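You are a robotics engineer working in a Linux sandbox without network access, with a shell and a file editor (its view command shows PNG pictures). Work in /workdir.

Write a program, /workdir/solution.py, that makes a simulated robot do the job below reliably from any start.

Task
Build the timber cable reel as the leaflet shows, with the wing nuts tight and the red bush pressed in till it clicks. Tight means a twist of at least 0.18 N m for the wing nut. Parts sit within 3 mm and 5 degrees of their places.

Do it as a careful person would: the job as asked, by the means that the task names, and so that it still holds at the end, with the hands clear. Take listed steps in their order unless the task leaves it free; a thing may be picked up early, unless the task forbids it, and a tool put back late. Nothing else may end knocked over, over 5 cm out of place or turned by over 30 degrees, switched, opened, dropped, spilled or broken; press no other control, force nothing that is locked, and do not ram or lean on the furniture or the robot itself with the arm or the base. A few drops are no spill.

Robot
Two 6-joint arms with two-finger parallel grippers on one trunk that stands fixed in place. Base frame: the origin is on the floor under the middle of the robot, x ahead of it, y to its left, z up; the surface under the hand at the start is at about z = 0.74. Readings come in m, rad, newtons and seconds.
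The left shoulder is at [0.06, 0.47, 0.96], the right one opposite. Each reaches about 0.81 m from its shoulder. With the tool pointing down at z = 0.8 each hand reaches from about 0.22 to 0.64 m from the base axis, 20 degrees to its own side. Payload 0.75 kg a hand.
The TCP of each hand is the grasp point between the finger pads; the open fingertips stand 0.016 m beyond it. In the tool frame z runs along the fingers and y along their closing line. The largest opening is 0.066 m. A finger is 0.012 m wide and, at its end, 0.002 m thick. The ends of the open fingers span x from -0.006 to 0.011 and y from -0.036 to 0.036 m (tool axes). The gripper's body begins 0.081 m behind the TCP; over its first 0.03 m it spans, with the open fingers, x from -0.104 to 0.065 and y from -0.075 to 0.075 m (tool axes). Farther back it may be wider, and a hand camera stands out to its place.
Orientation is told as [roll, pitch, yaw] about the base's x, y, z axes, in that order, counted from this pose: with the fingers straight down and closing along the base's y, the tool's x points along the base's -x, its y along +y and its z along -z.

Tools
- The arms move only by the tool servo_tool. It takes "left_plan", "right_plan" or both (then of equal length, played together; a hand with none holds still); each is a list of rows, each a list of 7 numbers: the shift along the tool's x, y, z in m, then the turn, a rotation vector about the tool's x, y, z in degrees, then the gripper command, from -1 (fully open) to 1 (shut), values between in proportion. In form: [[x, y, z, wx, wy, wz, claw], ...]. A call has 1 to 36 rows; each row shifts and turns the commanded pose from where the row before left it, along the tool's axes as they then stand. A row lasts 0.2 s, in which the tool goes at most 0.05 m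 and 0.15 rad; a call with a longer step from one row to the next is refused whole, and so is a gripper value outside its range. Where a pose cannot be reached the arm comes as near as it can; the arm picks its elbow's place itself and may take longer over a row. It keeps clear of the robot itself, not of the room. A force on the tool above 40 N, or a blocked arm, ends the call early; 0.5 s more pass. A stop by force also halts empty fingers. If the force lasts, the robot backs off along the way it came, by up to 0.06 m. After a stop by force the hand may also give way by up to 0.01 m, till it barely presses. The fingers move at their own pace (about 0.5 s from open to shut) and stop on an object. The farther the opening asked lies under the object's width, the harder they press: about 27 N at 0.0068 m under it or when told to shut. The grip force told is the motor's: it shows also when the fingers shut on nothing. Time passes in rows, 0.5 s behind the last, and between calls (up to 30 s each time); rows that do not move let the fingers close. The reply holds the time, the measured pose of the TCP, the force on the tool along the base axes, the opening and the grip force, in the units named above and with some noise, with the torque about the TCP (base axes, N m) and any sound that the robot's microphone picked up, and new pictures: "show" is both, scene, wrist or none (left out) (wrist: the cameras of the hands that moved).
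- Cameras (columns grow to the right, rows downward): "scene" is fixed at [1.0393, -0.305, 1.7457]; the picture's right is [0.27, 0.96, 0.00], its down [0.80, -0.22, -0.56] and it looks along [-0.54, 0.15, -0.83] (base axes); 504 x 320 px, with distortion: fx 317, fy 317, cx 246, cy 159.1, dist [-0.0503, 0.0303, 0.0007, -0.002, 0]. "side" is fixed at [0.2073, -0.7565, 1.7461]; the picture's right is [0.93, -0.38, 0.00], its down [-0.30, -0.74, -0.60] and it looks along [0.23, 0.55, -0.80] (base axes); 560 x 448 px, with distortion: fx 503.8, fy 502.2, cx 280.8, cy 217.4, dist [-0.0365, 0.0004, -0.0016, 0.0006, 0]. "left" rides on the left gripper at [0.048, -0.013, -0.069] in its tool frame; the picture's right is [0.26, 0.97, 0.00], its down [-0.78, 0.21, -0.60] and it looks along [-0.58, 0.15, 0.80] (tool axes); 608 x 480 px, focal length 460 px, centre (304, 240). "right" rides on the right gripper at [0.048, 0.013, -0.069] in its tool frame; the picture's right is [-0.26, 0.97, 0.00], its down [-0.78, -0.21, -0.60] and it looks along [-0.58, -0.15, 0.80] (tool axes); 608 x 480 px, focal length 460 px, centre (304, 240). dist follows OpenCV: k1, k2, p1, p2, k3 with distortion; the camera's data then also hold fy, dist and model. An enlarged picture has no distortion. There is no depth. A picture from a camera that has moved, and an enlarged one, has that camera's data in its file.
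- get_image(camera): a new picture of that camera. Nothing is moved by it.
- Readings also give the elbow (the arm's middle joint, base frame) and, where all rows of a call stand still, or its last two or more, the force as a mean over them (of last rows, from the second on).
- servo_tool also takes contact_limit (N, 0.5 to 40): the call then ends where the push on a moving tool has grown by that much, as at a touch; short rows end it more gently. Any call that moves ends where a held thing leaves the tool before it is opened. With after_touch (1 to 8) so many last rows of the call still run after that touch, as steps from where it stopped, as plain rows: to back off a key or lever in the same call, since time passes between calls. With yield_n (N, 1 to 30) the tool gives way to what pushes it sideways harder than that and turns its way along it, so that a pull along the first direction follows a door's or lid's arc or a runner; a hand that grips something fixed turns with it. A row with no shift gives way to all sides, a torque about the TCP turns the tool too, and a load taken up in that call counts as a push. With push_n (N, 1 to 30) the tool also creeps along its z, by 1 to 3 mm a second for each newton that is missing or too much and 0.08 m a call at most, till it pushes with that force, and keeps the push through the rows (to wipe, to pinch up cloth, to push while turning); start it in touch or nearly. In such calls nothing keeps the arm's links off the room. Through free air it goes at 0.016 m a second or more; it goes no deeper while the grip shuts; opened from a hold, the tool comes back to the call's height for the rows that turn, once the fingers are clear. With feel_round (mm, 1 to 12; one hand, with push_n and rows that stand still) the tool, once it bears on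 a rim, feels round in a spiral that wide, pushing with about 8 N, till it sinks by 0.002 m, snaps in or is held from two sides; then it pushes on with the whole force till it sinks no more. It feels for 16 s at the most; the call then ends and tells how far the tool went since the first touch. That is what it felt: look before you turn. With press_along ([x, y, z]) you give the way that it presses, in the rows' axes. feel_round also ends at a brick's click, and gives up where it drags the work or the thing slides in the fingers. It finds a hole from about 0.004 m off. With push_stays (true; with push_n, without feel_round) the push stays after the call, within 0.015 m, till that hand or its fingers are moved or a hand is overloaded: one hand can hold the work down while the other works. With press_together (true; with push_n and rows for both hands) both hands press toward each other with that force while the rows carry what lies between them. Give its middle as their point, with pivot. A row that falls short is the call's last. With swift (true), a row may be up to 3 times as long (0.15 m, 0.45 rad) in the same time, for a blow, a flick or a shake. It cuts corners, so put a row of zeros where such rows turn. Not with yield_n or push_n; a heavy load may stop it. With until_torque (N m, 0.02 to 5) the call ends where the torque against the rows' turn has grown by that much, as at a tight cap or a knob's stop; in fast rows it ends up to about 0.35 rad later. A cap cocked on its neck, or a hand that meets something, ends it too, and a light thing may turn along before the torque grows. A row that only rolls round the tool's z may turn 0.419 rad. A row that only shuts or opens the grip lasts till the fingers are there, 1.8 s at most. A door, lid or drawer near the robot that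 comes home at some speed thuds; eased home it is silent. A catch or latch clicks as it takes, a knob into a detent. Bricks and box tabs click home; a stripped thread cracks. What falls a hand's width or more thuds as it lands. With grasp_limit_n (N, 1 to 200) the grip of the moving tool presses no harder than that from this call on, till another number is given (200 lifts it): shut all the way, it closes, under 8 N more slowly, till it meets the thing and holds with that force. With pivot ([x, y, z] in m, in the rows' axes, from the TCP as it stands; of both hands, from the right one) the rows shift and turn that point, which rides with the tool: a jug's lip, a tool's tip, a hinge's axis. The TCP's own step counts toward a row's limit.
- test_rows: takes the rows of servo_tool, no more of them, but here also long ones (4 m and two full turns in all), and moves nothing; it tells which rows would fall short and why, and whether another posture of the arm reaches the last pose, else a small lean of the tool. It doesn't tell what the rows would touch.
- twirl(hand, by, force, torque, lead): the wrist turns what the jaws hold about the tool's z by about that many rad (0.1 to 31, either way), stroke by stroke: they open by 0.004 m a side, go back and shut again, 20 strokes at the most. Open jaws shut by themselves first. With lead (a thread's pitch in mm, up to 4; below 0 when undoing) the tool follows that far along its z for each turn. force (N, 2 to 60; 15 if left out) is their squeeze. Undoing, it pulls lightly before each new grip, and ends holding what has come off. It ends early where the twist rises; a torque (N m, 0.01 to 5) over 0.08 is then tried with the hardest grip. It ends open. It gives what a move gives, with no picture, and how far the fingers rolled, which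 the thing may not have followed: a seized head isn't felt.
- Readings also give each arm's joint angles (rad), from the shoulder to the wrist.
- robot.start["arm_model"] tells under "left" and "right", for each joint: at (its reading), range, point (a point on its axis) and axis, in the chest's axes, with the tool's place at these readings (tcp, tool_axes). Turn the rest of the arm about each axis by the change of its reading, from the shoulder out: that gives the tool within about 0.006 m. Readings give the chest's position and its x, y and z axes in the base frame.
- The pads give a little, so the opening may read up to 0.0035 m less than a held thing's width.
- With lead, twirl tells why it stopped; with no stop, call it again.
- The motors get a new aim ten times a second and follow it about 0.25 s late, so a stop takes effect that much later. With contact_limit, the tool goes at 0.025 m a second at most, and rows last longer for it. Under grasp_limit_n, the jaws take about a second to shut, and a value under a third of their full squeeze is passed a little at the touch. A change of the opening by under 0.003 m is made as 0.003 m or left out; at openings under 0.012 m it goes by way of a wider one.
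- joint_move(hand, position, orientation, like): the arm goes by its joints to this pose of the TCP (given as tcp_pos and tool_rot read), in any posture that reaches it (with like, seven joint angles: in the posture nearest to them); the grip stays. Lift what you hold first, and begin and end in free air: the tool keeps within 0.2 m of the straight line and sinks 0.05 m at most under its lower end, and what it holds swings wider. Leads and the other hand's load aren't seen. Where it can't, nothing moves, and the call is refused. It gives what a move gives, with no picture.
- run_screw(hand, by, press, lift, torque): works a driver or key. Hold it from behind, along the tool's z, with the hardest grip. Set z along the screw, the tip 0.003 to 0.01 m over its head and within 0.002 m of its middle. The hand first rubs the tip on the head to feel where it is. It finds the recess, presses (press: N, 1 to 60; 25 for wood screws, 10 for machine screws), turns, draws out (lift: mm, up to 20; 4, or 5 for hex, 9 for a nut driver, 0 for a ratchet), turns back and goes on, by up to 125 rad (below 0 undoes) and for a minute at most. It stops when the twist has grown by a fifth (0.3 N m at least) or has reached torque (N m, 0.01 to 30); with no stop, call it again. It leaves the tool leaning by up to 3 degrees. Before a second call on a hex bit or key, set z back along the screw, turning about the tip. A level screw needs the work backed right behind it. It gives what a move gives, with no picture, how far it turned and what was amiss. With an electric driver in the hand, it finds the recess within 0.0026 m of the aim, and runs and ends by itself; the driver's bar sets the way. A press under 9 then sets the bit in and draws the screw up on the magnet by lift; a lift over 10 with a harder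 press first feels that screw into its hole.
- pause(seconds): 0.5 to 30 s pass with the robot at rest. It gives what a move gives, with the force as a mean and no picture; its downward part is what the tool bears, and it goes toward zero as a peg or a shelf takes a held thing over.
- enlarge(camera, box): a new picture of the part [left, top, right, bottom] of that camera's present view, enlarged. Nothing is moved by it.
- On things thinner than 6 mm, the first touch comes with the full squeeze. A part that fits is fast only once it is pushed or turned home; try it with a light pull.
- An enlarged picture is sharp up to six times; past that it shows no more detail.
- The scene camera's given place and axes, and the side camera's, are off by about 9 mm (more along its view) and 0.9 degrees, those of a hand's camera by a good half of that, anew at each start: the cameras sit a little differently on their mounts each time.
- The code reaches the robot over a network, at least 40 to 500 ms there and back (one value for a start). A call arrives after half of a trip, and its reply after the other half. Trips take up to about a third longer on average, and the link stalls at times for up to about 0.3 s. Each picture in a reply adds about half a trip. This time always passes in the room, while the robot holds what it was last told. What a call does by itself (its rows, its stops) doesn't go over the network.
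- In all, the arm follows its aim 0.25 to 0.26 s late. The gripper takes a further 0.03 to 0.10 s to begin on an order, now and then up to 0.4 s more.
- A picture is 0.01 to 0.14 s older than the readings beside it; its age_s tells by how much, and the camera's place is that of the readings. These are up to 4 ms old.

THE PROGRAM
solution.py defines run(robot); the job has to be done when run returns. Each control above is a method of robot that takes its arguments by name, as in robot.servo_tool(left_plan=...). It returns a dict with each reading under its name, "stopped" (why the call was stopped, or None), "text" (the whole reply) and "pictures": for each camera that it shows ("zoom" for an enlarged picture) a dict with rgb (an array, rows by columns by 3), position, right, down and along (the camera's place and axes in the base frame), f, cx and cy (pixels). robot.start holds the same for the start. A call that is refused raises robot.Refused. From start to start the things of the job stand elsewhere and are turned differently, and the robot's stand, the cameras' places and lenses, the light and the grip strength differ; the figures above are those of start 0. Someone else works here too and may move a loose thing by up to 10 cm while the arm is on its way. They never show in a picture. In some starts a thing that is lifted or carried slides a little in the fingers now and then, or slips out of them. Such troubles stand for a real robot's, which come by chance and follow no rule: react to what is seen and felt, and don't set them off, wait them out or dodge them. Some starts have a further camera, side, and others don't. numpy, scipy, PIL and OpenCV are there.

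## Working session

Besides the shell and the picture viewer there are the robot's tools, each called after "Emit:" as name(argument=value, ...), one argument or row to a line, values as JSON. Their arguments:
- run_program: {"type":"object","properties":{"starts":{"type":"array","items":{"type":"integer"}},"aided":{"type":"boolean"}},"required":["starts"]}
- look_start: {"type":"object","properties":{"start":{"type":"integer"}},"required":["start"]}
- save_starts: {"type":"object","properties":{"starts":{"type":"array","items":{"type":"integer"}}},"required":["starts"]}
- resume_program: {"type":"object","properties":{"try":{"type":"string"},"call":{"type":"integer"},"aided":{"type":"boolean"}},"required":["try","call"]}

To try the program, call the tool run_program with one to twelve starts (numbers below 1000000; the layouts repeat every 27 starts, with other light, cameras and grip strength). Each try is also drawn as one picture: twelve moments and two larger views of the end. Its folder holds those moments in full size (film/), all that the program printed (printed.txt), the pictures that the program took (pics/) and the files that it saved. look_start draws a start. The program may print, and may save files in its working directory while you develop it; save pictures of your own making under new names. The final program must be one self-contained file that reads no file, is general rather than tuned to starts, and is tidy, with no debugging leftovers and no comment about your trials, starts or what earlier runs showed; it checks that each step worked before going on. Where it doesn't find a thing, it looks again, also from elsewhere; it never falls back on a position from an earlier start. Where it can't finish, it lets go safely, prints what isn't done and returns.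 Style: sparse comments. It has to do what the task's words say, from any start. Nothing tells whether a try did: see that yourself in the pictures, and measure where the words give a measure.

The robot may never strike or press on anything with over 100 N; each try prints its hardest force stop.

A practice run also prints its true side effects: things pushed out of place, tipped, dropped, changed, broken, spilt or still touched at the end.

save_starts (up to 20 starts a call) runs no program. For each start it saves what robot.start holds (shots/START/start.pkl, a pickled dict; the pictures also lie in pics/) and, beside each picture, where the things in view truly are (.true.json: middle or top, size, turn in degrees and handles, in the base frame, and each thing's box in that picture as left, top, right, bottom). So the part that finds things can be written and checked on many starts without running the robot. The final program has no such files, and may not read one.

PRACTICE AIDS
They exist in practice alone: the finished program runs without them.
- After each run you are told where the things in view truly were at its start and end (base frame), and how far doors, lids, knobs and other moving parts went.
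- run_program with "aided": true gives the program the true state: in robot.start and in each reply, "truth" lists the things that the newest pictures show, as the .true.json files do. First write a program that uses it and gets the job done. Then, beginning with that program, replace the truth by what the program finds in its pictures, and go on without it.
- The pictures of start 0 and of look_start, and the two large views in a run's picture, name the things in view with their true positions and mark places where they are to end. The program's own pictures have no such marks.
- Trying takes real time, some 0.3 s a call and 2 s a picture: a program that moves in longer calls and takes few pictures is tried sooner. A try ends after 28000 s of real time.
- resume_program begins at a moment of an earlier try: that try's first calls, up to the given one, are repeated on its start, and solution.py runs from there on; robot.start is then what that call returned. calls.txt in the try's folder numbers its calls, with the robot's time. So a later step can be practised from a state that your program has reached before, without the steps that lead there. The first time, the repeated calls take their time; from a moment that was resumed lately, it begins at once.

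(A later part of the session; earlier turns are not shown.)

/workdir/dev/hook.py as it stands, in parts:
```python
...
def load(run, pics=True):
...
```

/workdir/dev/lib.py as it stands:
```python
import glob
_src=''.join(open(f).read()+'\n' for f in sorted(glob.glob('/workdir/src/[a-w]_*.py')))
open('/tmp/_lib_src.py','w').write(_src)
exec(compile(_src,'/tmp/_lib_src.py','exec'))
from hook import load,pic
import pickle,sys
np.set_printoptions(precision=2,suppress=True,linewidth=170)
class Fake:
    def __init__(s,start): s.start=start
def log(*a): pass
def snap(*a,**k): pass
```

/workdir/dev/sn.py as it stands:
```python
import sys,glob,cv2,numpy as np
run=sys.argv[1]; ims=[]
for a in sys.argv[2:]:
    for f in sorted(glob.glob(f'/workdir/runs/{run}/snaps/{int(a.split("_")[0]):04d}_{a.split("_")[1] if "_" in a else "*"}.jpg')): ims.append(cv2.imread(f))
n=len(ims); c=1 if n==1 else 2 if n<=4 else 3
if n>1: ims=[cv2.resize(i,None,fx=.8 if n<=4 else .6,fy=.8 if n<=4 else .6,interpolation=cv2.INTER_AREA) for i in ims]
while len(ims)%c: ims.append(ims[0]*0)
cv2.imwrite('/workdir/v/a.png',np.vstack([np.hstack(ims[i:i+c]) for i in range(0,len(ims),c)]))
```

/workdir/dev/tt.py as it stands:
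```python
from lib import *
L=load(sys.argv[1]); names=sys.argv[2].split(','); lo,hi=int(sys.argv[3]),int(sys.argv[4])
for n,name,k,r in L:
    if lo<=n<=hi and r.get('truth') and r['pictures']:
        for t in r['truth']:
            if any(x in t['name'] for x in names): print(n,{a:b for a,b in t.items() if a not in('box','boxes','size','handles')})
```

View /workdir/v/a.png

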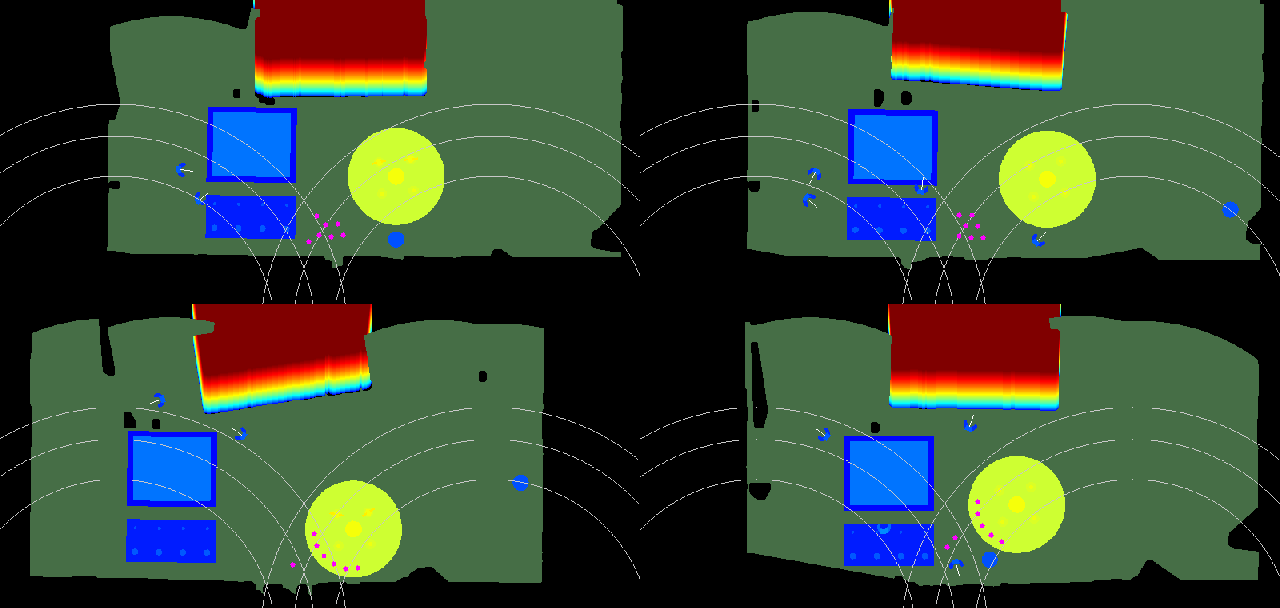

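```bash
cd /workdir; head -32 runs/023_start8/dbg.txt | cut -c1-200; echo; head -14 runs/023_start5/dbg.txt | cut -c1-200; cat shots/8/pics/000_scene.true.json | python3 -c "
import json,sys
d=json.load(sys.stdin)
for t in (d if isinstance(d,list) else d.get('things',d)): print({k:v for k,v in t.items() if k not in ('box','handles')})" | cut -c1-170 | grep -v stave
```

```text
0 0 === step 0 cpu 1 pics 4
5 11 first sight [ 0.5 -0.1  0.7] 0.9000781774520874
6 15   station 0.89 553 [  3.5  -6.6  -8.   -0.5  -1.5 -16.1]
7 19   station 0.82 540 [-8.8  7.3  0.6 -0.8 15.8 18.2]
11 28 first sight [ 0.5 -0.1  0.7] 0.9103310108184814
12 34   station 0.87 505 [-0.6  1.  -0.3 -1.1  0.2 -1.9]
13 37   station 0.83 535 [-7.6  1.6 -1.9 -7.5 14.2 12.6]
14 40   station 0.8 589 [-0.1  0.1 -0.3  1.  -1.7  0.6]
18 48 first sight [ 0.5 -0.1  0.7] 0.9055799245834351
19 53   station 0.88 499 [-0.3 -1.   0.1 -2.1  0.  -3.2]
20 56   station 0.85 539 [-8.4  3.4 -1.7 -5.7 14.6 16.6]
21 59   station 0.8 588 [-0.2 -0.6 -0.3  0.6  0.1 -0.1]
21 59 TROUBLE Trouble('the right hand finds no free way')
23 63 === step 0 cpu 5 pics 21
27 70 first sight [ 0.5 -0.1  0.7] 0.9091699719429016
28 75   station 0.88 511 [ 0.2  0.2 -0.2 -0.5 -1.1 -2.4]
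29 78   station 0.83 536 [-7.8  1.8 -1.8 -6.7 15.1 12.9]
30 82   station 0.81 591 [ 0.6 -0.4 -0.2  0.7 -0.9 -2.5]
34 90 first sight [ 0.5 -0.1  0.7] 0.904207170009613
35 95   station 0.88 499 [-0.1 -0.5 -0.3 -2.3  0.6 -0.6]
36 98   station 0.82 525 [-8.2  3.  -1.6 -5.4 14.  15.7]
37 101   station 0.8 585 [-0.5 -0.6 -0.5  0.1  0.5  1.3]
41 109 first sight [ 0.5 -0.1  0.7] 0.9109971523284912
42 115   station 0.87 495 [ 0.2  0.4  0.4 -0.2 -1.  -1.9]
43 118   station 0.83 528 [-7.6  1.7 -1.8 -7.6 13.7 13. ]
44 121   station 0.81 584 [ 0.4  0.2 -0.2  1.5 -1.1 -3.1]
44 121 TROUBLE Trouble('the right hand finds no free way')
46 125 === step 0 cpu 11 pics 39
50 132 first sight [ 0.5 -0.1  0.7] 0.9079410433769226
51 137   station 0.88 508 [-0.1  0.4 -0.2 -0.9  0.8 -2.7]
52 140   station 0.83 532 [-7.5  2.5 -1.8 -7.6 13.3 14.5]
53 144   station 0.8 585 [ 0.3 -0.8 -0.3 -0.1 -1.1  0.1]

0 0 === step 0 cpu 1 pics 4
5 11 first sight [ 0.5 -0.1  0.7] 0.8986116647720337
6 16   station 0.89 518 [  9.6 -10.8   7.4 -34.4 -13.4 -35.5]
7 20   station 0.83 522 [ 13.4  -4.4   4.1   1.5 -33.4 -24.2]
8 26   station 0.87 524 [0.8 0.8 0.  2.8 2.8 1.7]
8 26 TROUBLE Trouble('the right hand finds no free way')
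10 30 === step 0 cpu 3 pics 10
10 30 TROUBLE Trouble('the right hand finds no free way')
12 34 === step 0 cpu 3 pics 10
16 42 first sight [ 0.5 -0.1  0.7] 0.9090052843093872
17 48   station 0.9 561 [-0.2  0.1  0.1  0.1 11.  -2.1]
18 51   station 0.91 517 [-1.6  3.   0.7 -6.2  2.3 -2.3]
20 60   station 0.88 547 [-1.9 -0.1 -2.  -0.4 -2.3 -0.3]
21 66   station 0.88 595 [-0.2  0.3 -0.1 -1.8  6.1 -4. ]
{'name': 'lower flange', 'centre': [0.466, -0.104, 0.803], 'size': [0.24, 0.24, 0.126], 'yaw': -91.0, 'tilt': 0, 'foot_top_z': [0.74, 0.866]}
{'name': 'spindle tube', 'centre': [0.521, -0.289, 0.797], 'size': [0.026, 0.026, 0.114], 'yaw': -82.0, 'tilt': 0, 'foot_top_z': [0.74, 0.854]}
{'name': 'upper flange', 'centre': [0.451, -0.467, 0.756], 'size': [0.24, 0.24, 0.032], 'yaw': 175.0, 'tilt': 0, 'foot_top_z': [0.74, 0.772]}
{'name': 'thick washer', 'centre': [0.325, 0.095, 0.758], 'size': [0.024, 0.024, 0.004], 'yaw': -90.0, 'tilt': 0, 'foot_top_z': [0.756, 0.76]}
{'name': 'thick washer', 'centre': [0.325, 0.155, 0.758], 'size': [0.024, 0.024, 0.004], 'yaw': -90.0, 'tilt': 0, 'foot_top_z': [0.756, 0.76]}
{'name': 'thick washer', 'centre': [0.325, 0.215, 0.758], 'size': [0.024, 0.024, 0.004], 'yaw': -90.0, 'tilt': 0, 'foot_top_z': [0.756, 0.76]}
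{'name': 'thick washer', 'centre': [0.325, 0.275, 0.758], 'size': [0.024, 0.024, 0.004], 'yaw': -90.0, 'tilt': 0, 'foot_top_z': [0.756, 0.76]}
{'name': 'wing nut', 'centre': [0.388, 0.141, 0.756], 'size': [0.034, 0.016, 0.021], 'yaw': -80.0, 'tilt': 90, 'foot_top_z': [0.748, 0.764]}
```

```bash
cd /workdir; sed -n '/^5[0-9] /,/^75 /p' runs/023_start12/dbg.txt | grep -v "  found [stu]" | head -40 | cut -c1-170;  cd dev; python3 tt.py 023_start12 "wing" 40 75 | cut -c1-150 | awk '!s[$2$3$4$5$6$7$8$9]++'
```

```text
51 170   touch 7.0 [-0.1  0.1  0.4 -1.   7.4  6.8]
53 173 === step 0 cpu 37 pics 37
53 173 site 1.499833079619938 [ 0.4 -0.2  0.7]
53 173 shift wing nut [('right', inf), ('right', np.float64(2.9)), ('left', inf), ('left', inf)]
53 173 pick right wing nut [ 336.6 -241.7  748. ] tilt 90 q [0.7 0.5 2.  0.  0.6 0.4]
54 176   see wing nut 0.01 136 [ -8.2   6.7  -0.3 169.   55.4  89.3]
55 178   see wing nut 0.03 48 [ -24.1    5.4    4.8 -165.1  -45.5   10.1]
55 178 TROUBLE Lost('the wing nut was lost from sight')
58 182   supported 0.007000000000000006 0.0
58 182   found wing nut 0.34 [ 296.6 -232.2  748. ] 1 True
59 188   supported 0.0 0.0
59 188   found wing nut 0.61 [426.2  59.2 748. ] 1 False
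59 188   supported 0.007000000000000006 0.0
59 188   found wing nut 0.52 [ 297.2 -233.9  748. ] 1 True
59 188 === step 0 cpu 47 pics 41
59 188 site 1.3362327170549975 [ 0.5 -0.3  0.7]
59 188 shift bush [('right', np.float64(0.01))]
59 188 pick right bush [ 509.8 -362.5  740. ] tilt 0 q [0.2 0.7 1.6 0.  0.8 0.3]
60 197   see bush 0.95 93 [-2.5  1.   1.2  0.1  2.2 -0. ]
62 199   settle 1 [-0.7 -0.4  2.  -1.3  1.5 -2.6] -2.0
65 201   settle 2 [ 0.3 -0.2  1.8  8.3 -4.6  1.2] -1.8
66 202   grip 36.2 32.3 [-0.2  0.3 -1.8 -8.3  4.6 -1.2]
67 204 set right [ 376. -716.  740.] q [-0.7  0.5  1.9  0.   0.7 -0.6]
68 208   held [0.86, 0.86, 0.86, 0.86, 0.56] 75 [-0.  -0.3 -1.9 -0.4 -0.7 -0. ]
70 210   settle 1 [ 0.1  0.2  1.7  1.5 -1.2 -1.4] -1.7
73 212   touch 7.0 [-0.1 -0.  -1.3  0.8  9.9 -0.4]
75 215 === step 0 cpu 48 pics 43
45 {'name': 'wing nut', 'centre': [0.467, 0.325, 0.748], 'yaw': -120.0, 'tilt': 90, 'foot_top_z': [0.74, 0.756]}
```

```bash
cd /workdir; awk '$1>=78 && $1<=135' runs/023_start1/dbg.txt | cut -c1-150 | head -60; echo; awk '$1>=95 && $1<=118' runs/023_start14/dbg.txt | cut -c1-150 | grep -v settle | head -40
```

```text
81 220   settle 5 [-0.  -0.9 -0.  -0.9 -1.5 -5.3] 4.6
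84 223   dip 8.0 4.6
84 223   insert False [ 0.1  1.8  7.6 -2.   5.   4.2]
86 225   held [0.85, 0.85, 0.37, 0.85, 0.38] 86 [ 0.1 -0.  -0.3  1.2 -0.9  0. ]
86 225   reel 0.87 228 [ 0.1  0.  -0.7  2.3 -1.5 -0.3]
89 228   settle 2 [ 0.5 -0.3 -0.  -5.4  2.8 -1. ] 3.2
92 230   dip 8.0 4.3
92 230   insert False [-0.2  0.8  7.3  3.9 -1.1 -1. ]
94 232   held [0.77, 0.77, 0.85, 0.57, 0.39] 87 [-0.3 -0.1  0.1  3.1 -1.4  0.1]
94 232   reel 0.85 231 [ 0.3 -0.2 -0.8  0.3 -2.1 -0.6]
94 232 TROUBLE Trouble('the tube does not go in')
94 232 set right [ 408. -672.  740.] q [-0.5  0.3  1.8  0.1  0.9 -0. ]
95 239   held [0.88, 0.88, 0.68, 0.45, 0.39] 88 [-0.1 -0.2  0.3 -0.  -1.6 -0. ]
98 242   settle 2 [ 1.2 -0.8  1.9  2.8 -6.4  3.2] -1.9
102 245   touch 11.0 [ 0.7  1.8 -6.9  8.4  8.6  0.2]
104 248 === step 0 cpu 53 pics 54
104 248 fetch tube 0.0
104 248 pick right tube [ 408.2 -669.8  740. ] tilt 0 q [-0.5  0.3  1.8  0.1  0.9 -0. ]
105 249   see tube 0.84 118 [ 0.8 -0.7 -5.8  8.2  2.4 -0. ]
107 251   settle 1 [ 1.   0.2  1.3  1.9 -1.   1.2] -1.3
109 253   settle 1 [-0.   0.7  1.6  0.5 -0.8 -2.1] -1.6
110 254   grip 24.8 30.9 [ 0.1 -0.7 -1.6 -0.5  0.8  2.1]
112 262   held [0.55, 0.82, 0.51, 0.84, 0.47] 93 [ 1.6  0.3  1.7  0.2 -7.6  0.1]
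112 262   reel 0.85 213 [-0.7  0.1 -1.4  2.1 -1.3  2.5]
113 263   settle 0 [ 0.1  0.5  0.  -4.9  6.3  4. ] -3.1
115 264   dip 4.0 0.8
116 266   insert True [ 0.9  2.2  1.7  2.7 -2.5  2.2]
119 270   reel 0.9 287 [ 0.2 -0.4 -1.6  0.5 -1.7 -2.7]
119 270   see tube 0.94 123 [-0.2 -0.3 -0.1 -2.4  3.  -0. ]
119 270   sits tube [-0.1 -0.2 -0.  -2.4  3.  -0. ]
119 270 === step 1 cpu 54 pics 57
119 270 fetch stave inf
119 270 shift stave [('right', np.float64(0.63)), ('left', np.float64(1.68))]
119 270 pick right stave [434.8  49.5 746. ] tilt 30 q [ 1.1  1.   0.7 -0.4  1.1 -1.9]
120 275   see stave 0.94 89 [ 1.  -1.8  2.4  1.3 -2.7  5.4]
124 279   settle 3 [-0.9 -0.3 -1.7 -5.5  3.9  1.7] 1.7
126 281   settle 1 [-1.1 -0.2  0.3 -0.4  5.5 -7.7] -0.3
127 282   grip 15.2 31.1 [ 1.   0.1 -0.3  0.4 -5.5  7.7]
128 283 set right [ 368. -726.  740.] q [-0.9  0.6  1.5  0.4  1.4  0.6]
130 294   held [0.73, 0.74, 0.75, 0.74, 0.53] 152 [ 0.4  0.4  0.3 -1.9 -0.   3.7]
133 297   settle 2 [ 1.  -1.1  0.4  0.4 -0.5 -1.6] -0.4

98 254   dip 8.0 4.7
98 254   insert False [  2.1   4.7   7.7   2.7   4.1 -13.2]
100 256   held [0.61, 0.98, 0.77, 0.61, 0.51] 65 [-1.2  0.  -1.1 -0.5  0.1  0.5]
100 256   reel 0.96 82 [-0.1 -0.5  0.3 -2.1  3.7 -8.7]
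107 262   dip 8.0 4.7
107 262   insert False [ -1.6   3.5   7.7  -1.8  10.8 -14.1]
109 264   held [0.75, 0.85, 0.64, 0.54, 0.48] 67 [-0.6 -0.   0.1  8.9 80.6 -9. ]
109 264   reel 0.99 86 [-0.3  0.2  0.2  0.8  3.6  8.7]
114 269   dip 8.0 5.4
114 269   insert False [  1.1   3.5   8.4  12.2  10.1 -16.6]
116 271   held [0.78, 0.87, 0.52, 0.82, 0.61] 66 [-0.1  0.  -0.4  0.6  0.2 -0.6]
116 271   reel 0.93 63 [0.3 0.1 0.  1.1 2.8 2.2]
116 271 TROUBLE Trouble('the tube does not go in')
116 271 set right [ 552. -550.  740.] q [-0.3  0.5  1.8  0.9  0.6 -1.5]
117 277   held [0.76, 0.48, 0.81, 0.51, 0.66] 66 [ 0.2  0.1 -0.2  0.4  0.4 -0.4]
```

```bash
cd /workdir; awk '$1>=45 && $1<=84' runs/023_start1/dbg.txt | grep -v found | cut -c1-150; cd dev; python3 tt.py 023_start1 "tube,lower" 60 120 | cut -c1-170; python3 sn.py 023_start1 86_held 86_reel 112_held 112_reel
```

```text
48 177 rack [482.8 100.8 740. ] -0.9489289362836697 -0.20931186941417698
48 177 === step 0 cpu 50 pics 47
48 177 fetch tube 0.01
48 177 pick right tube [ 582.1 -319.7  740. ] tilt 0 q [ 0.3  0.8  1.   0.1  1.2 -0.8]
49 187   see tube 0.74 121 [ 0.6 -3.6 -3.1 -1.8  6.1  0. ]
52 190   settle 2 [ 0.2  0.1 -0.3 -3.2 -7.   3.7] 0.3
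55 192   settle 2 [-0.1  0.7  0.5  1.3 -4.7 -2.6] -0.5
56 193   grip 24.8 31.3 [ 0.1 -0.7 -0.5 -1.3  4.7  2.6]
58 199   held [0.67, 0.84, 0.84, 0.52, 0.46] 92 [-0.3  0.2  2.4 -0.1 -8.2  0.1]
58 199   reel 0.86 222 [ 0.5 -1.1 -1.1  0.3 -2.1 -0.7]
60 201   settle 1 [ 0.1 -0.3 -0.  -3.7  0.2  1.8] 2.7
63 204   dip 8.0 4.2
63 204   insert False [-1.1 -0.9  7.2 -2.   4.9 -3.9]
65 206   held [0.38, 0.85, 0.8, 0.37, 0.41] 86 [-0.8 -0.1 -0.5  0.1 -0.9  0. ]
65 206   reel 0.82 224 [ 0.4  0.1 -0.8  1.7 -3.3 -0.3]
70 210   settle 4 [ 0.2  0.9 -0.   0.6 -2.2  1.8] 5.9
73 213   dip 8.0 4.1
73 213   insert False [-0.5  0.7  7.1  0.2  2.4  0.6]
75 215   held [0.86, 0.86, 0.41, 0.86, 0.34] 87 [-0.  -0.  -0.3 -0.4 -0.6 -0. ]
75 215   reel 0.84 229 [-0.4 -0.2 -0.9  0.5 -2.4  0. ]
81 220   settle 5 [-0.  -0.9 -0.  -0.9 -1.5 -5.3] 4.6
84 223   dip 8.0 4.6
84 223   insert False [ 0.1  1.8  7.6 -2.   5.   4.2]
65 {'name': 'lower flange', 'centre': [0.362, -0.129, 0.803], 'yaw': 6.0, 'tilt': 0, 'foot_top_z': [0.74, 0.866]}
65 {'name': 'spindle tube', 'centre': [0.363, -0.129, 0.834], 'yaw': -69.0, 'tilt': 2, 'foot_top_z': [0.777, 0.892]}
75 {'name': 'lower flange', 'centre': [0.362, -0.129, 0.803], 'yaw': 6.0, 'tilt': 0, 'foot_top_z': [0.74, 0.866]}
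75 {'name': 'spindle tube', 'centre': [0.363, -0.128, 0.835], 'yaw': -69.0, 'tilt': 2, 'foot_top_z': [0.777, 0.892]}
86 {'name': 'lower flange', 'centre': [0.362, -0.129, 0.803], 'yaw': 6.0, 'tilt': 0, 'foot_top_z': [0.74, 0.866]}
86 {'name': 'spindle tube', 'centre': [0.365, -0.128, 0.837], 'yaw': -69.0, 'tilt': 2, 'foot_top_z': [0.779, 0.894]}
94 {'name': 'lower flange', 'centre': [0.362, -0.129, 0.803], 'yaw': 6.0, 'tilt': 0, 'foot_top_z': [0.74, 0.866]}
94 {'name': 'spindle tube', 'centre': [0.361, -0.13, 0.835], 'yaw': -69.0, 'tilt': 1, 'foot_top_z': [0.777, 0.892]}
95 {'name': 'lower flange', 'centre': [0.362, -0.129, 0.803], 'yaw': 6.0, 'tilt': 0, 'foot_top_z': [0.74, 0.866]}
95 {'name': 'spindle tube', 'centre': [0.427, -0.654, 0.825], 'yaw': -165.0, 'tilt': 2, 'foot_top_z': [0.767, 0.882]}
105 {'name': 'lower flange', 'centre': [0.362, -0.129, 0.803], 'yaw': 6.0, 'tilt': 0, 'foot_top_z': [0.74, 0.866]}
105 {'name': 'spindle tube', 'centre': [0.427, -0.661, 0.797], 'yaw': -164.0, 'tilt': 0, 'foot_top_z': [0.74, 0.854]}
112 {'name': 'lower flange', 'centre': [0.362, -0.129, 0.803], 'yaw': 6.0, 'tilt': 0, 'foot_top_z': [0.74, 0.866]}
112 {'name': 'spindle tube', 'centre': [0.363, -0.134, 0.818], 'yaw': -69.0, 'tilt': 2, 'foot_top_z': [0.761, 0.876]}
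119 {'name': 'lower flange', 'centre': [0.362, -0.129, 0.803], 'yaw': 6.0, 'tilt': 0, 'foot_top_z': [0.74, 0.866]}
119 {'name': 'spindle tube', 'centre': [0.362, -0.129, 0.804], 'yaw': -68.0, 'tilt': 0, 'foot_top_z': [0.747, 0.861]}
120 {'name': 'lower flange', 'centre': [0.362, -0.129, 0.803], 'yaw': 6.0, 'tilt': 0, 'foot_top_z': [0.74, 0.866]}
120 {'name': 'spindle tube', 'centre': [0.362, -0.129, 0.804], 'yaw': -68.0, 'tilt': 0, 'foot_top_z': [0.747, 0.861]}
```

View /workdir/v/a.png

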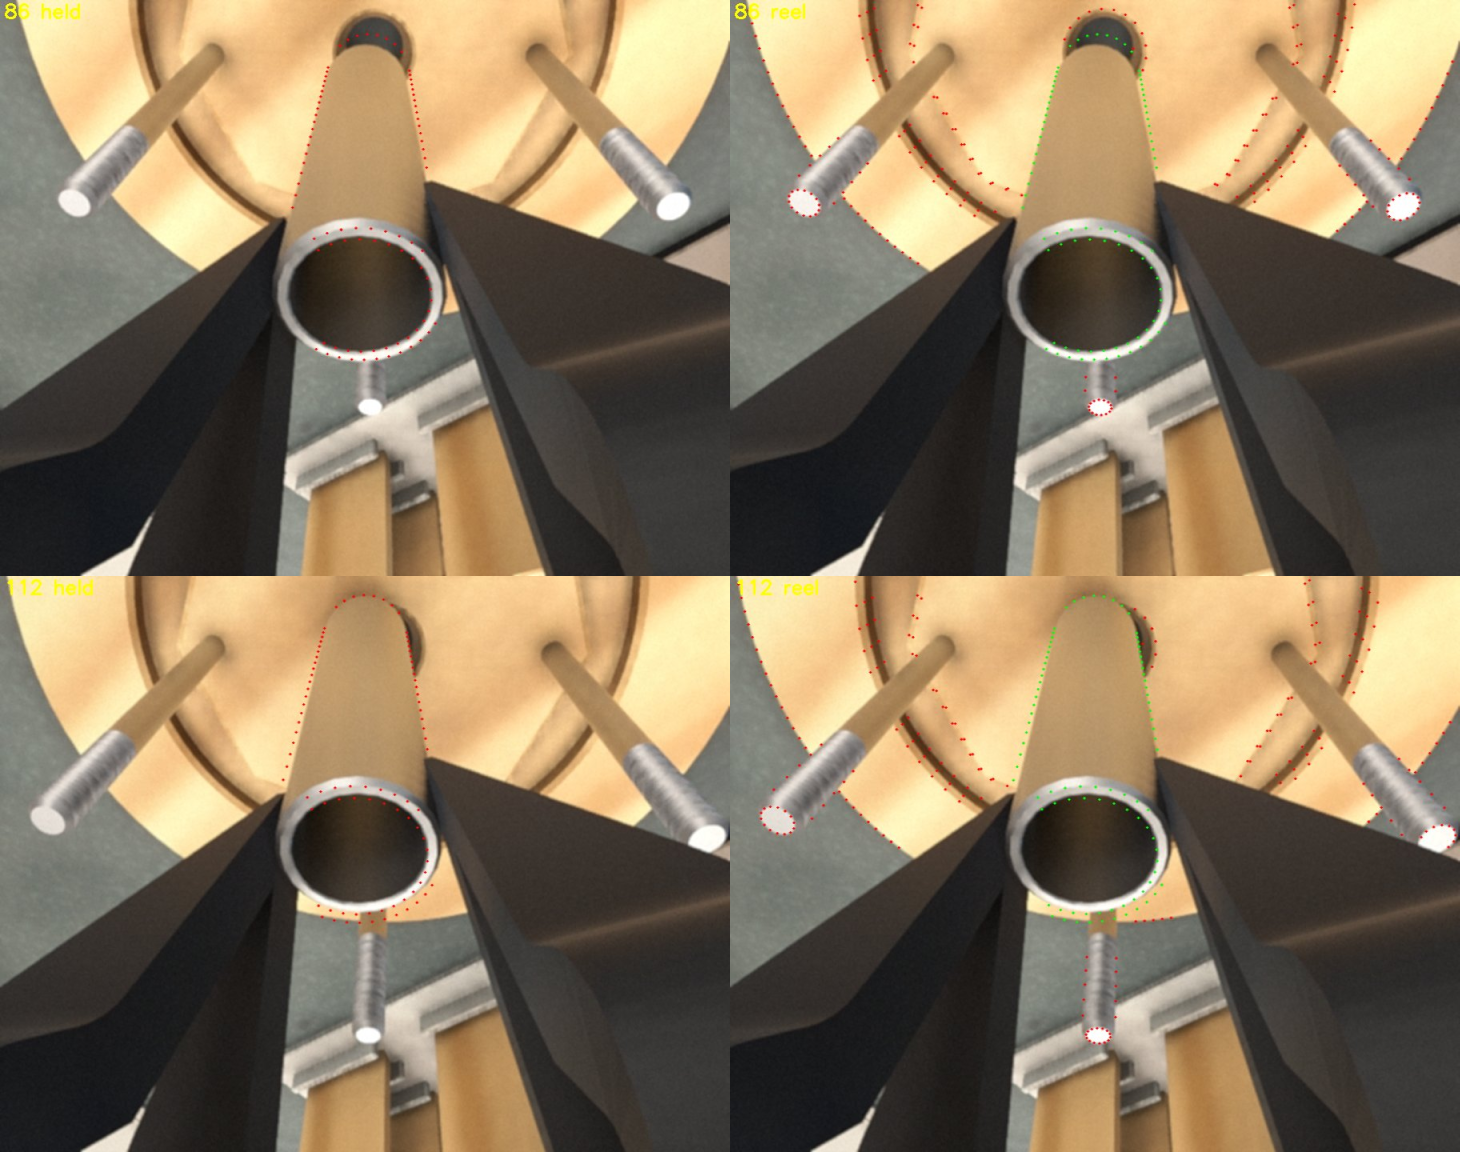

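```bash
cd /workdir; f(){ echo "=== $1 $2-$3"; awk -v a=$2 -v b=$3 '$1>=a && $1<=b' runs/023_start$1/dbg.txt | grep -vE "settle|supported|False$" | cut -c1-130; }; grep -c "found stave" runs/023_start1/dbg.txt; grep "found stave" runs/023_start1/dbg.txt | head -14 | cut -c1-100; grep TROUBLE runs/023_start1/dbg.txt | sed -n '2p;7p'; f 9 122 135; f 9 192 203; f 9 530 542; grep -h HEARD runs/023_*/dbg.txt | sort -k4 | cut -d' ' -f3- | uniq -c; grep HEARD runs/023_*/dbg.txt | cut -c1-100 | head -30
```

```text
163
35 114   found stave 0.65 [529.8  47.9 796. ] 0 True
35 114   found stave 0.65 [434.8  49.5 796. ] 0 True
35 114   found stave 0.6 [436.1 153.7 796. ] 0 True
35 114   found stave 0.54 [435.  101.2 796. ] 0 True
35 114   found stave 0.54 [530.7 100.8 796. ] 0 True
35 114   found stave 0.73 [432.   49.3 796. ] 0 False
48 177   found stave 0.61 [433.3 102.5 796. ] 0 False
48 177   found stave 0.53 [431.9  49.5 796. ] 0 False
314 592   found stave 0.53 [381.5 -65.1 806. ] 0 False
314 592   found stave 0.38 [414.9 -90.3 806. ] 0 False
314 592   found stave 0.34 [ 376.5 -203.1  806. ] 0 False
328 659   found stave 0.64 [382.1 -67.4 806. ] 0 False
328 659   found stave 0.59 [ 433.6 -161.1  806. ] 0 False
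328 659   found stave 0.51 [ 419.8 -102.6  806. ] 0 False
489 1124 TROUBLE Trouble('a stave cannot be found')
684 1956 TROUBLE Trouble('no hand can move the stave')
=== 9 122-135
122 326   reel 0.91 171 [ -0.6  -0.9   0.2  -6.2   0.  -10.8]
122 326   see stave 0.93 56 [-0.2 -0.3 -3.2 -0.1 -0.3  7.4]
122 326   sits stave [ 0.  -0.4 -0.7 -0.1 -0.3  7.4]
122 326 === step 2 cpu 42 pics 47
122 326 fetch stave inf
122 326 shift stave [('right', inf), ('left', np.float64(1.65))]
122 326 pick left stave [478.5 159.9 746. ] tilt 15 q [-0.6  0.9  0.8 -0.2  1.6 -0.6]
124 336   see stave 0.86 77 [-0.2  0.1 -0.5 -1.1  4.9 -1.9]
130 345   grip 15.2 26.8 [ 1.   0.   0.6 -4.4 -3.8  0.3]
131 347   width 0.0
131 347 TROUBLE Lost('the stave was lost from sight')
134 353   found stave 0.72 [476.6 159.7 798. ] 0 True
134 353   found stave 0.35 [477.3 134.2 756.1] 1 True
134 353   found stave 0.32 [548.1 212.  798. ] 0 True
134 353 === step 2 cpu 46 pics 49
134 353 fetch stave inf
134 353 shift stave [('right', inf), ('left', np.float64(1.65))]
134 353 pick left stave [476.6 159.7 748. ] tilt 15 q [-0.6  0.9  0.8 -0.2  1.6 -0.6]
135 360   see stave 0.83 60 [-0.6 -1.1  1.7  2.5 -0.5  2.5]
=== 9 192-203
198 463   dip 8.0 1.4
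199 464   insert True [ 1.2  2.4  4.4  4.5 -8.9 -6.6]
201 467   held [0.66, 0.6, 0.64, 0.65, 0.71] 200 [ 0.1 -0.1 -0.  -8.5  4.6  1.3]
201 467   reel 0.89 59 [  2.6  -0.1   0.3  -1.6   0.3 -26.4]
201 467 TROUBLE Trouble('the stave does not go in')
201 467 set right [ 474. -564.  740.] q [-0.2  0.6  1.5 -0.   1.3 -0. ]
202 474   held [0.67, 0.64, 0.6, 0.62, 0.57] 187 [-0.2 -0.1  0.7 -2.1  7.6 -8.2]
=== 9 530-542
530 1116   reel 0.87 129 [-0.5 -0.4 -0.3 -2.1 -5.9 -1.4]
530 1116   see washer 0.79 70 [ 0.4 -0.3 -1.3  0.1  2.4 -0. ]
530 1116   sits washer [ 0.  -0.4 -0.3  0.1  2.4 -0. ]
530 1116 === step 11 cpu 69 pics 105
530 1116 fetch washer inf
530 1116 shift washer [('right', inf), ('left', np.float64(4.49))]
530 1116 pick left washer [317.4 159.2 756. ] tilt 0 q [-0.9  0.5  1.8 -0.   0.7  0.1]
532 1126   see washer 0.91 78 [-0.4 -0.5  1.1  1.1  2.6  0. ]
540 1136   grip 22.2 27.0 [ -0.3  -1.2  -0.6 -12.6  -1.6   6.9]
541 1138 set left [294.  28. 740.] q [-1.1  0.8  1.4 -0.   0.9 -2.9]
542 1145   held [0.6, 0.65, 0.58, 0.53, 0.85] 56 [-0.6  0.3 -0.9  0.  -0.2 -0. ]
542 1145 TROUBLE Trouble('the washer has turned in the fingers')
542 1145 TROUBLE Trouble('there is no room to set the washer down')
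542 1145 TROUBLE Trouble('there is no room to set the washer down')
542 1145 TROUBLE Trouble('there is no room to set the washer down')
542 1145 TROUBLE Trouble('there is no room to set the washer down')
542 1145 TROUBLE Trouble('there is no room to set the washer down')
542 1145 TROUBLE Trouble('there is no room to set the washer down')
542 1145 TROUBLE Trouble('there is no room to set the washer down')
542 1145 TROUBLE Trouble('there is no room to set the washer down')
542 1145 TROUBLE Trouble('there is no room to set the washer down')
542 1145 TROUBLE Trouble('there is no room to set the washer down')
542 1145 TROUBLE Trouble('there is no room to set the washer down')
542 1145 TROUBLE Trouble('there is no room to set the washer down')
542 1145 TROUBLE Trouble('there is no room to set the washer down')
542 1145 TROUBLE Trouble('there is no room to set the washer down')
542 1145 TROUBLE Trouble('there is no room to set the washer down')
542 1145 TROUBLE Trouble('there is no room to set the washer down')
542 1145 TROUBLE Trouble('there is no room to set the washer down')
542 1145 TROUBLE Trouble('there is no room to set the washer down')
542 1145 TROUBLE Trouble('there is no room to set the washer down')
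542 1145 TROUBLE Trouble('there is no room to set the washer down')
542 1145 TROUBLE Trouble('there is no room to set the washer down')
542 1145 TROUBLE Trouble('there is no room to set the washer down')
542 1145 TROUBLE Trouble('there is no room to set the washer down')
      2   HEARD  thud
runs/023_start10/dbg.txt:572 1053   HEARD  thud
runs/023_start2/dbg.txt:625 1101   HEARD  thud
```

```bash
cd /workdir; f(){ echo "=== $1 $2-$3"; awk -v a=$2 -v b=$3 '$1>=a && $1<=b' runs/023_start$1/dbg.txt | grep -vE "settle|supported|False$" | cut -c1-130; }; grep TROUBLE runs/023_start10/dbg.txt | head -16 | cut -c1-100; f 10 85 120;  f 10 300 316; f 10 565 580
```

```text
119 280 TROUBLE Trouble('the stave does not go in')
172 348 TROUBLE Trouble('the stave does not go in')
297 551 TROUBLE Trouble('the stave does not go in')
309 572 TROUBLE Lost('the stave was lost from sight')
354 656 TROUBLE Lost('the stave was lost from sight')
572 1053 TROUBLE Lost('the washer was lost from sight')
618 1141 TROUBLE Trouble('the fingers do not get round the washer')
624 1150 TROUBLE Trouble('the fingers do not get round the washer')
645 1191 TROUBLE Trouble('the right arm was stopped on its way')
648 1196 TROUBLE Trouble('the right arm was stopped on its way')
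654 1205 TROUBLE Trouble('the fingers do not get round the washer')
663 1216 TROUBLE Trouble('the fingers do not get round the washer')
718 1317 TROUBLE Trouble('the right arm was stopped on its way')
726 1328 TROUBLE Trouble('the fingers do not get round the washer')
734 1338 TROUBLE Trouble('the fingers do not get round the washer')
774 1415 TROUBLE Trouble('the right arm was stopped on its way')
=== 10 85-120
86 244   held [0.31, 0.4, 0.5, 0.43, 0.62] 153 [   4.7    0.7   -3.8   22.3 -187.5   -8.4]
86 244   reel 0.9 47 [ 0.8  1.   0.4  1.8 -1.3 -7.9]
91 250   dip 8.0 2.8
91 250   insert False [  2.4  -1.3   5.8   4.9   9.7 -15.1]
93 252   held [0.53, 0.5, 0.53, 0.53, 0.52] 154 [  0.1   0.2  -1.6 -11.2   0.3  -1.8]
93 252   reel 0.94 39 [ 0.2  0.   1.   0.9 -2.9  2.1]
97 257   dip 8.0 4.1
97 257   insert False [ -0.8  -0.2   7.1   2.3   2.3 -17.5]
99 259   held [0.53, 0.47, 0.35, 0.51, 0.46] 154 [ 0.3  0.1 -0.8 -5.1  0.1  1.9]
99 259   reel 0.92 48 [ 0.1 -0.2  1.   1.  -4.3  1.5]
105 266   dip 8.0 3.6
105 266   insert False [  1.4   0.9   6.6  10.9   5.1 -13.5]
107 268   held [0.5, 0.38, 0.4, 0.44, 0.49] 157 [ 0.3  0.1 -0.8 -5.4  0.4  1. ]
107 268   reel 0.9 41 [-0.2 -0.1  1.1  0.5 -3.7 -2.6]
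117 278   dip 8.0 4.2
117 278   insert False [ -1.3  -0.1   7.2   2.9  16.1 -11.9]
119 280   held [0.54, 0.45, 0.42, 0.49, 0.45] 157 [ 0.3  0.  -0.5 -1.5  0.   2.2]
119 280   reel 0.92 40 [ 0.   0.9  1.1  1.1 -3.   1.4]
119 280 TROUBLE Trouble('the stave does not go in')
119 280 set right [ 498. -382.  740.] q [ 0.2  0.8  1.1 -0.1  1.7  0. ]
120 285   held [0.54, 0.38, 0.39, 0.45, 0.63] 155 [ 0.2  0.  -0.2  0.1  0.1  1. ]
=== 10 300-316
301 560   touch 3.0 [  1.2   0.9   3.6   0.4 -10.7   1.8]
303 564 === step 3 cpu 50 pics 74
303 564 fetch stave 0.54
303 564 pick right stave [ 499.7 -381.1  740. ] tilt 15 q [ 0.2  0.7  1.3 -0.   1.4  0. ]
304 565   see stave 0.99 83 [ -1.4   4.3   3.5  12.4   2.1 -17.5]
308 570   grip 15.2 33.1 [ 0.1  0.8  0.1  1.1  2.  -1. ]
309 572   width 0.0
309 572 TROUBLE Lost('the stave was lost from sight')
312 577   found stave 0.68 [ 492.6 -376.7  790. ] 0 True
312 577 === step 3 cpu 54 pics 76
312 577 fetch stave 0.54
312 577 pick right stave [ 492.6 -376.7  740. ] tilt 15 q [ 0.2  0.7  1.4 -0.   1.4  0.1]
313 583   see stave 0.83 126 [-0.3 -0.   2.6 -1.6  0.3  2.1]
=== 10 565-580
570 1050   grip 21.3 33.1 [ 0.2  0.4  1.1 -2.3 -0.5 -2.5]
572 1053   HEARD  thud
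572 1053   width 0.0
572 1053 TROUBLE Lost('the washer was lost from sight')
576 1066   found washer 0.79 [295.9  11.9 742. ] 0 True
576 1066 === step 10 cpu 71 pics 115
576 1066 fetch washer 1.02
576 1066 pick right washer [295.9  11.9 740. ] tilt 0 q [ 1.1  0.9  1.1 -0.   1.1 -0.4]
578 1075   see washer 0.73 78 [-2.3 -0.5 -1.4  0.2  0.4  0. ]
```

```bash
cd /workdir/dev; python3 tt.py 023_start10 "stave" 86 120 | grep -vE "0\.796\]" | cut -c1-150; python3 sn.py 023_start10 86_held 93_held 99_held 119_reel; awk '$1>=78 && $1<=86' ../runs/023_start10/dbg.txt | cut -c1-130
```

```text
86 {'name': 'stave', 'centre': [0.392, -0.269, 0.822], 'yaw': -104.0, 'tilt': 1, 'foot_top_z': [0.772, 0.872]}
93 {'name': 'stave', 'centre': [0.388, -0.266, 0.82], 'yaw': -105.0, 'tilt': 11, 'foot_top_z': [0.765, 0.875]}
99 {'name': 'stave', 'centre': [0.384, -0.269, 0.818], 'yaw': -105.0, 'tilt': 12, 'foot_top_z': [0.763, 0.873]}
107 {'name': 'stave', 'centre': [0.386, -0.265, 0.82], 'yaw': -105.0, 'tilt': 12, 'foot_top_z': [0.764, 0.875]}
119 {'name': 'stave', 'centre': [0.386, -0.266, 0.819], 'yaw': -105.0, 'tilt': 12, 'foot_top_z': [0.764, 0.874]}
120 {'name': 'stave', 'centre': [0.494, -0.389, 0.813], 'yaw': -76.0, 'tilt': 13, 'foot_top_z': [0.757, 0.869]}
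79 232   settle 1 [-1.   0.9  0.8  1.9 -1.6 -2.1] -0.8
83 236   settle 3 [ 1.2 -0.4  1.2 -1.6 -0.8 -1.2] -1.2
84 238   grip 15.2 33.0 [-1.2  0.4 -1.2  1.6  0.8  1.2]
86 244   held [0.31, 0.4, 0.5, 0.43, 0.62] 153 [   4.7    0.7   -3.8   22.3 -187.5   -8.4]
86 244   reel 0.9 47 [ 0.8  1.   0.4  1.8 -1.3 -7.9]
```

View /workdir/v/a.png

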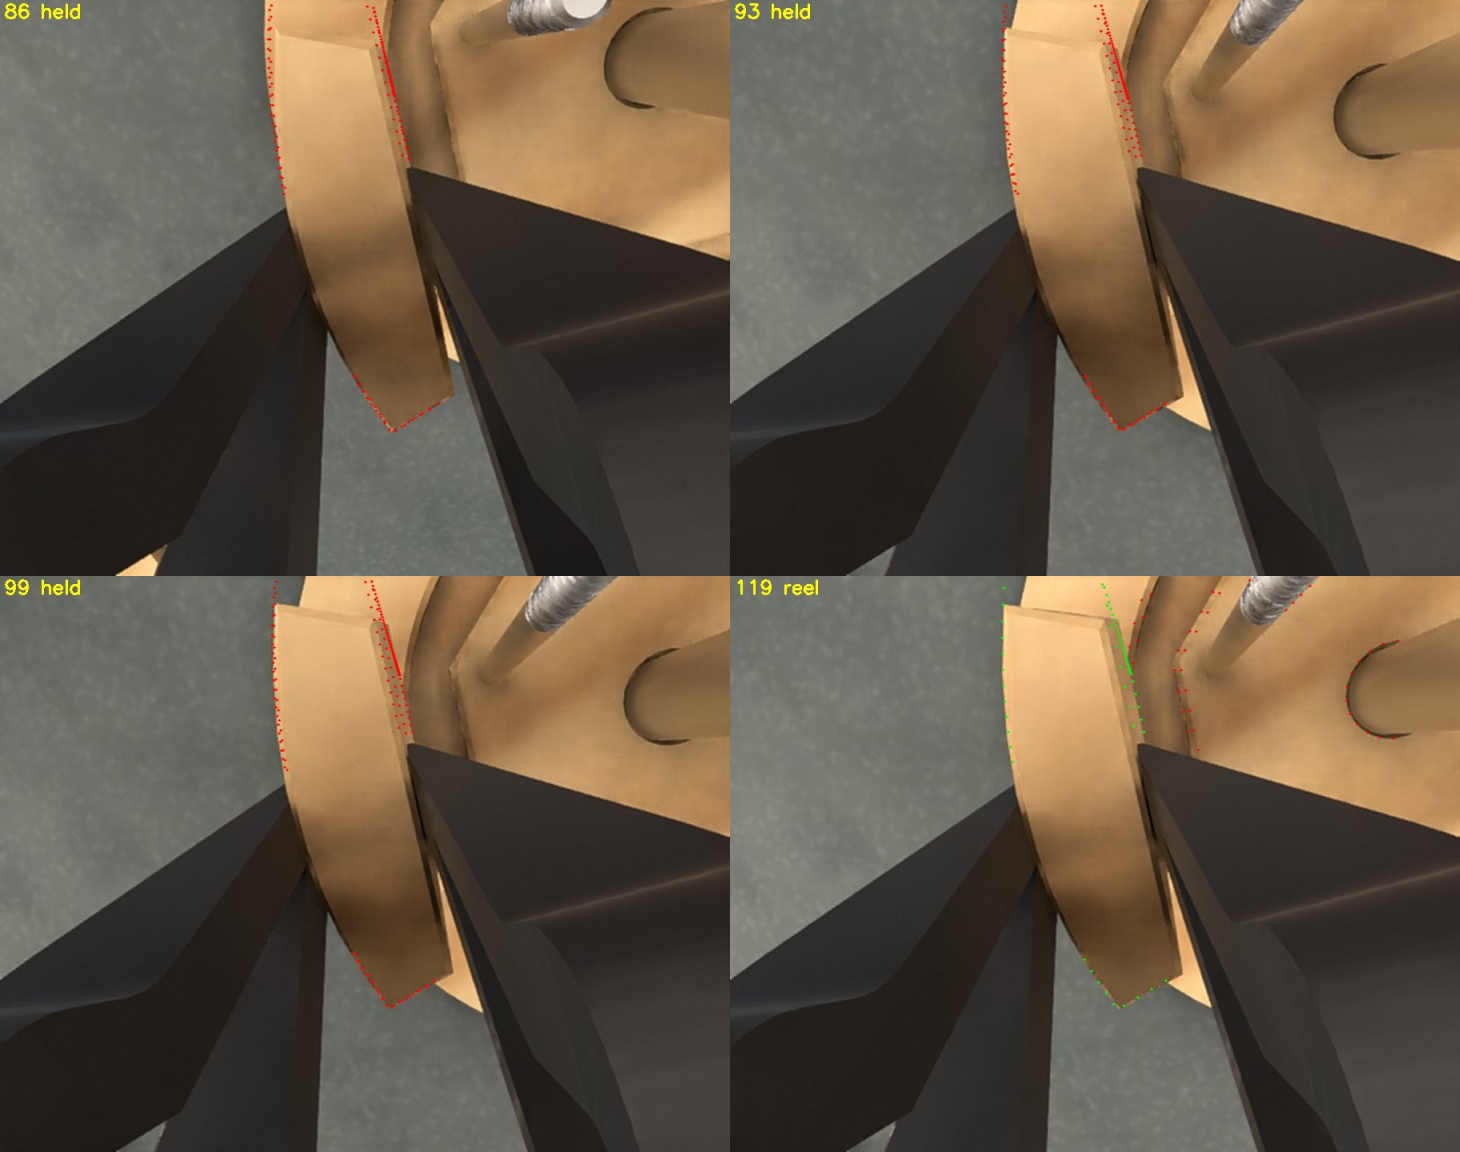

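```bash
cd /workdir; ls runs/023_start10; ls runs/023_start10/pics | wc -l; du -sh runs; df -h . | tail -1; free -g | head -2; cat dev/rv.py | head -40; grep -h " held " runs/023_start*/dbg.txt | awk '{print}' | sed 's/.*\] [0-9]* \[//; s/\]//' | awk '{a=$5<0?-$5:$5; if(a>25) print}' | wc -l;  grep -h " held " runs/023_start*/dbg.txt | wc -l
```

```text
calls.txt
ck
dbg.txt
film.png
log.pkl
printed.txt
snaps
snaps.pkl
solution.py
0
399M	runs
/dev/vda        252G  2.0G   80G   3% /
               total        used        free      shared  buff/cache   available
Mem:               3           0           3           0           0           3
from show import *
class RV:
    def __init__(s,run):
        s.L=load(run); s.R={n:r for n,_,_,r in s.L}; s.K={n:k for n,_,k,_ in s.L}; s.S={}
        st=s.L[0][3] if 'arm_model' in s.L[0][3] else pickle.load(open('/workdir/shots/%d/start.pkl'%(int(run.split('start')[1].split('_')[0])%27),'rb'))
        s.start=st; s.arms={k:Arm(Fake(st),k) for k in('right','left')}
        with open(f'/workdir/runs/{run}/snaps.pkl','rb') as f:
            while True:
                try: n,tag,a,Ts=pickle.load(f); s.S.setdefault((n,tag),[]).append((a,Ts))
                except EOFError: break
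    def get(s,n,tag,i=0):
        (side,err,load_),Ts=s.S[n,tag][i]; a=s.arms[side]; a.error=err; a.load=load_; a.doubt=13; a.read(s.R[n])
        return View(pic(s.R[n]['pictures'][side]),a),Ts
10
234ls: cannot access 'runs/023_start10/pics': No such file or directory
```

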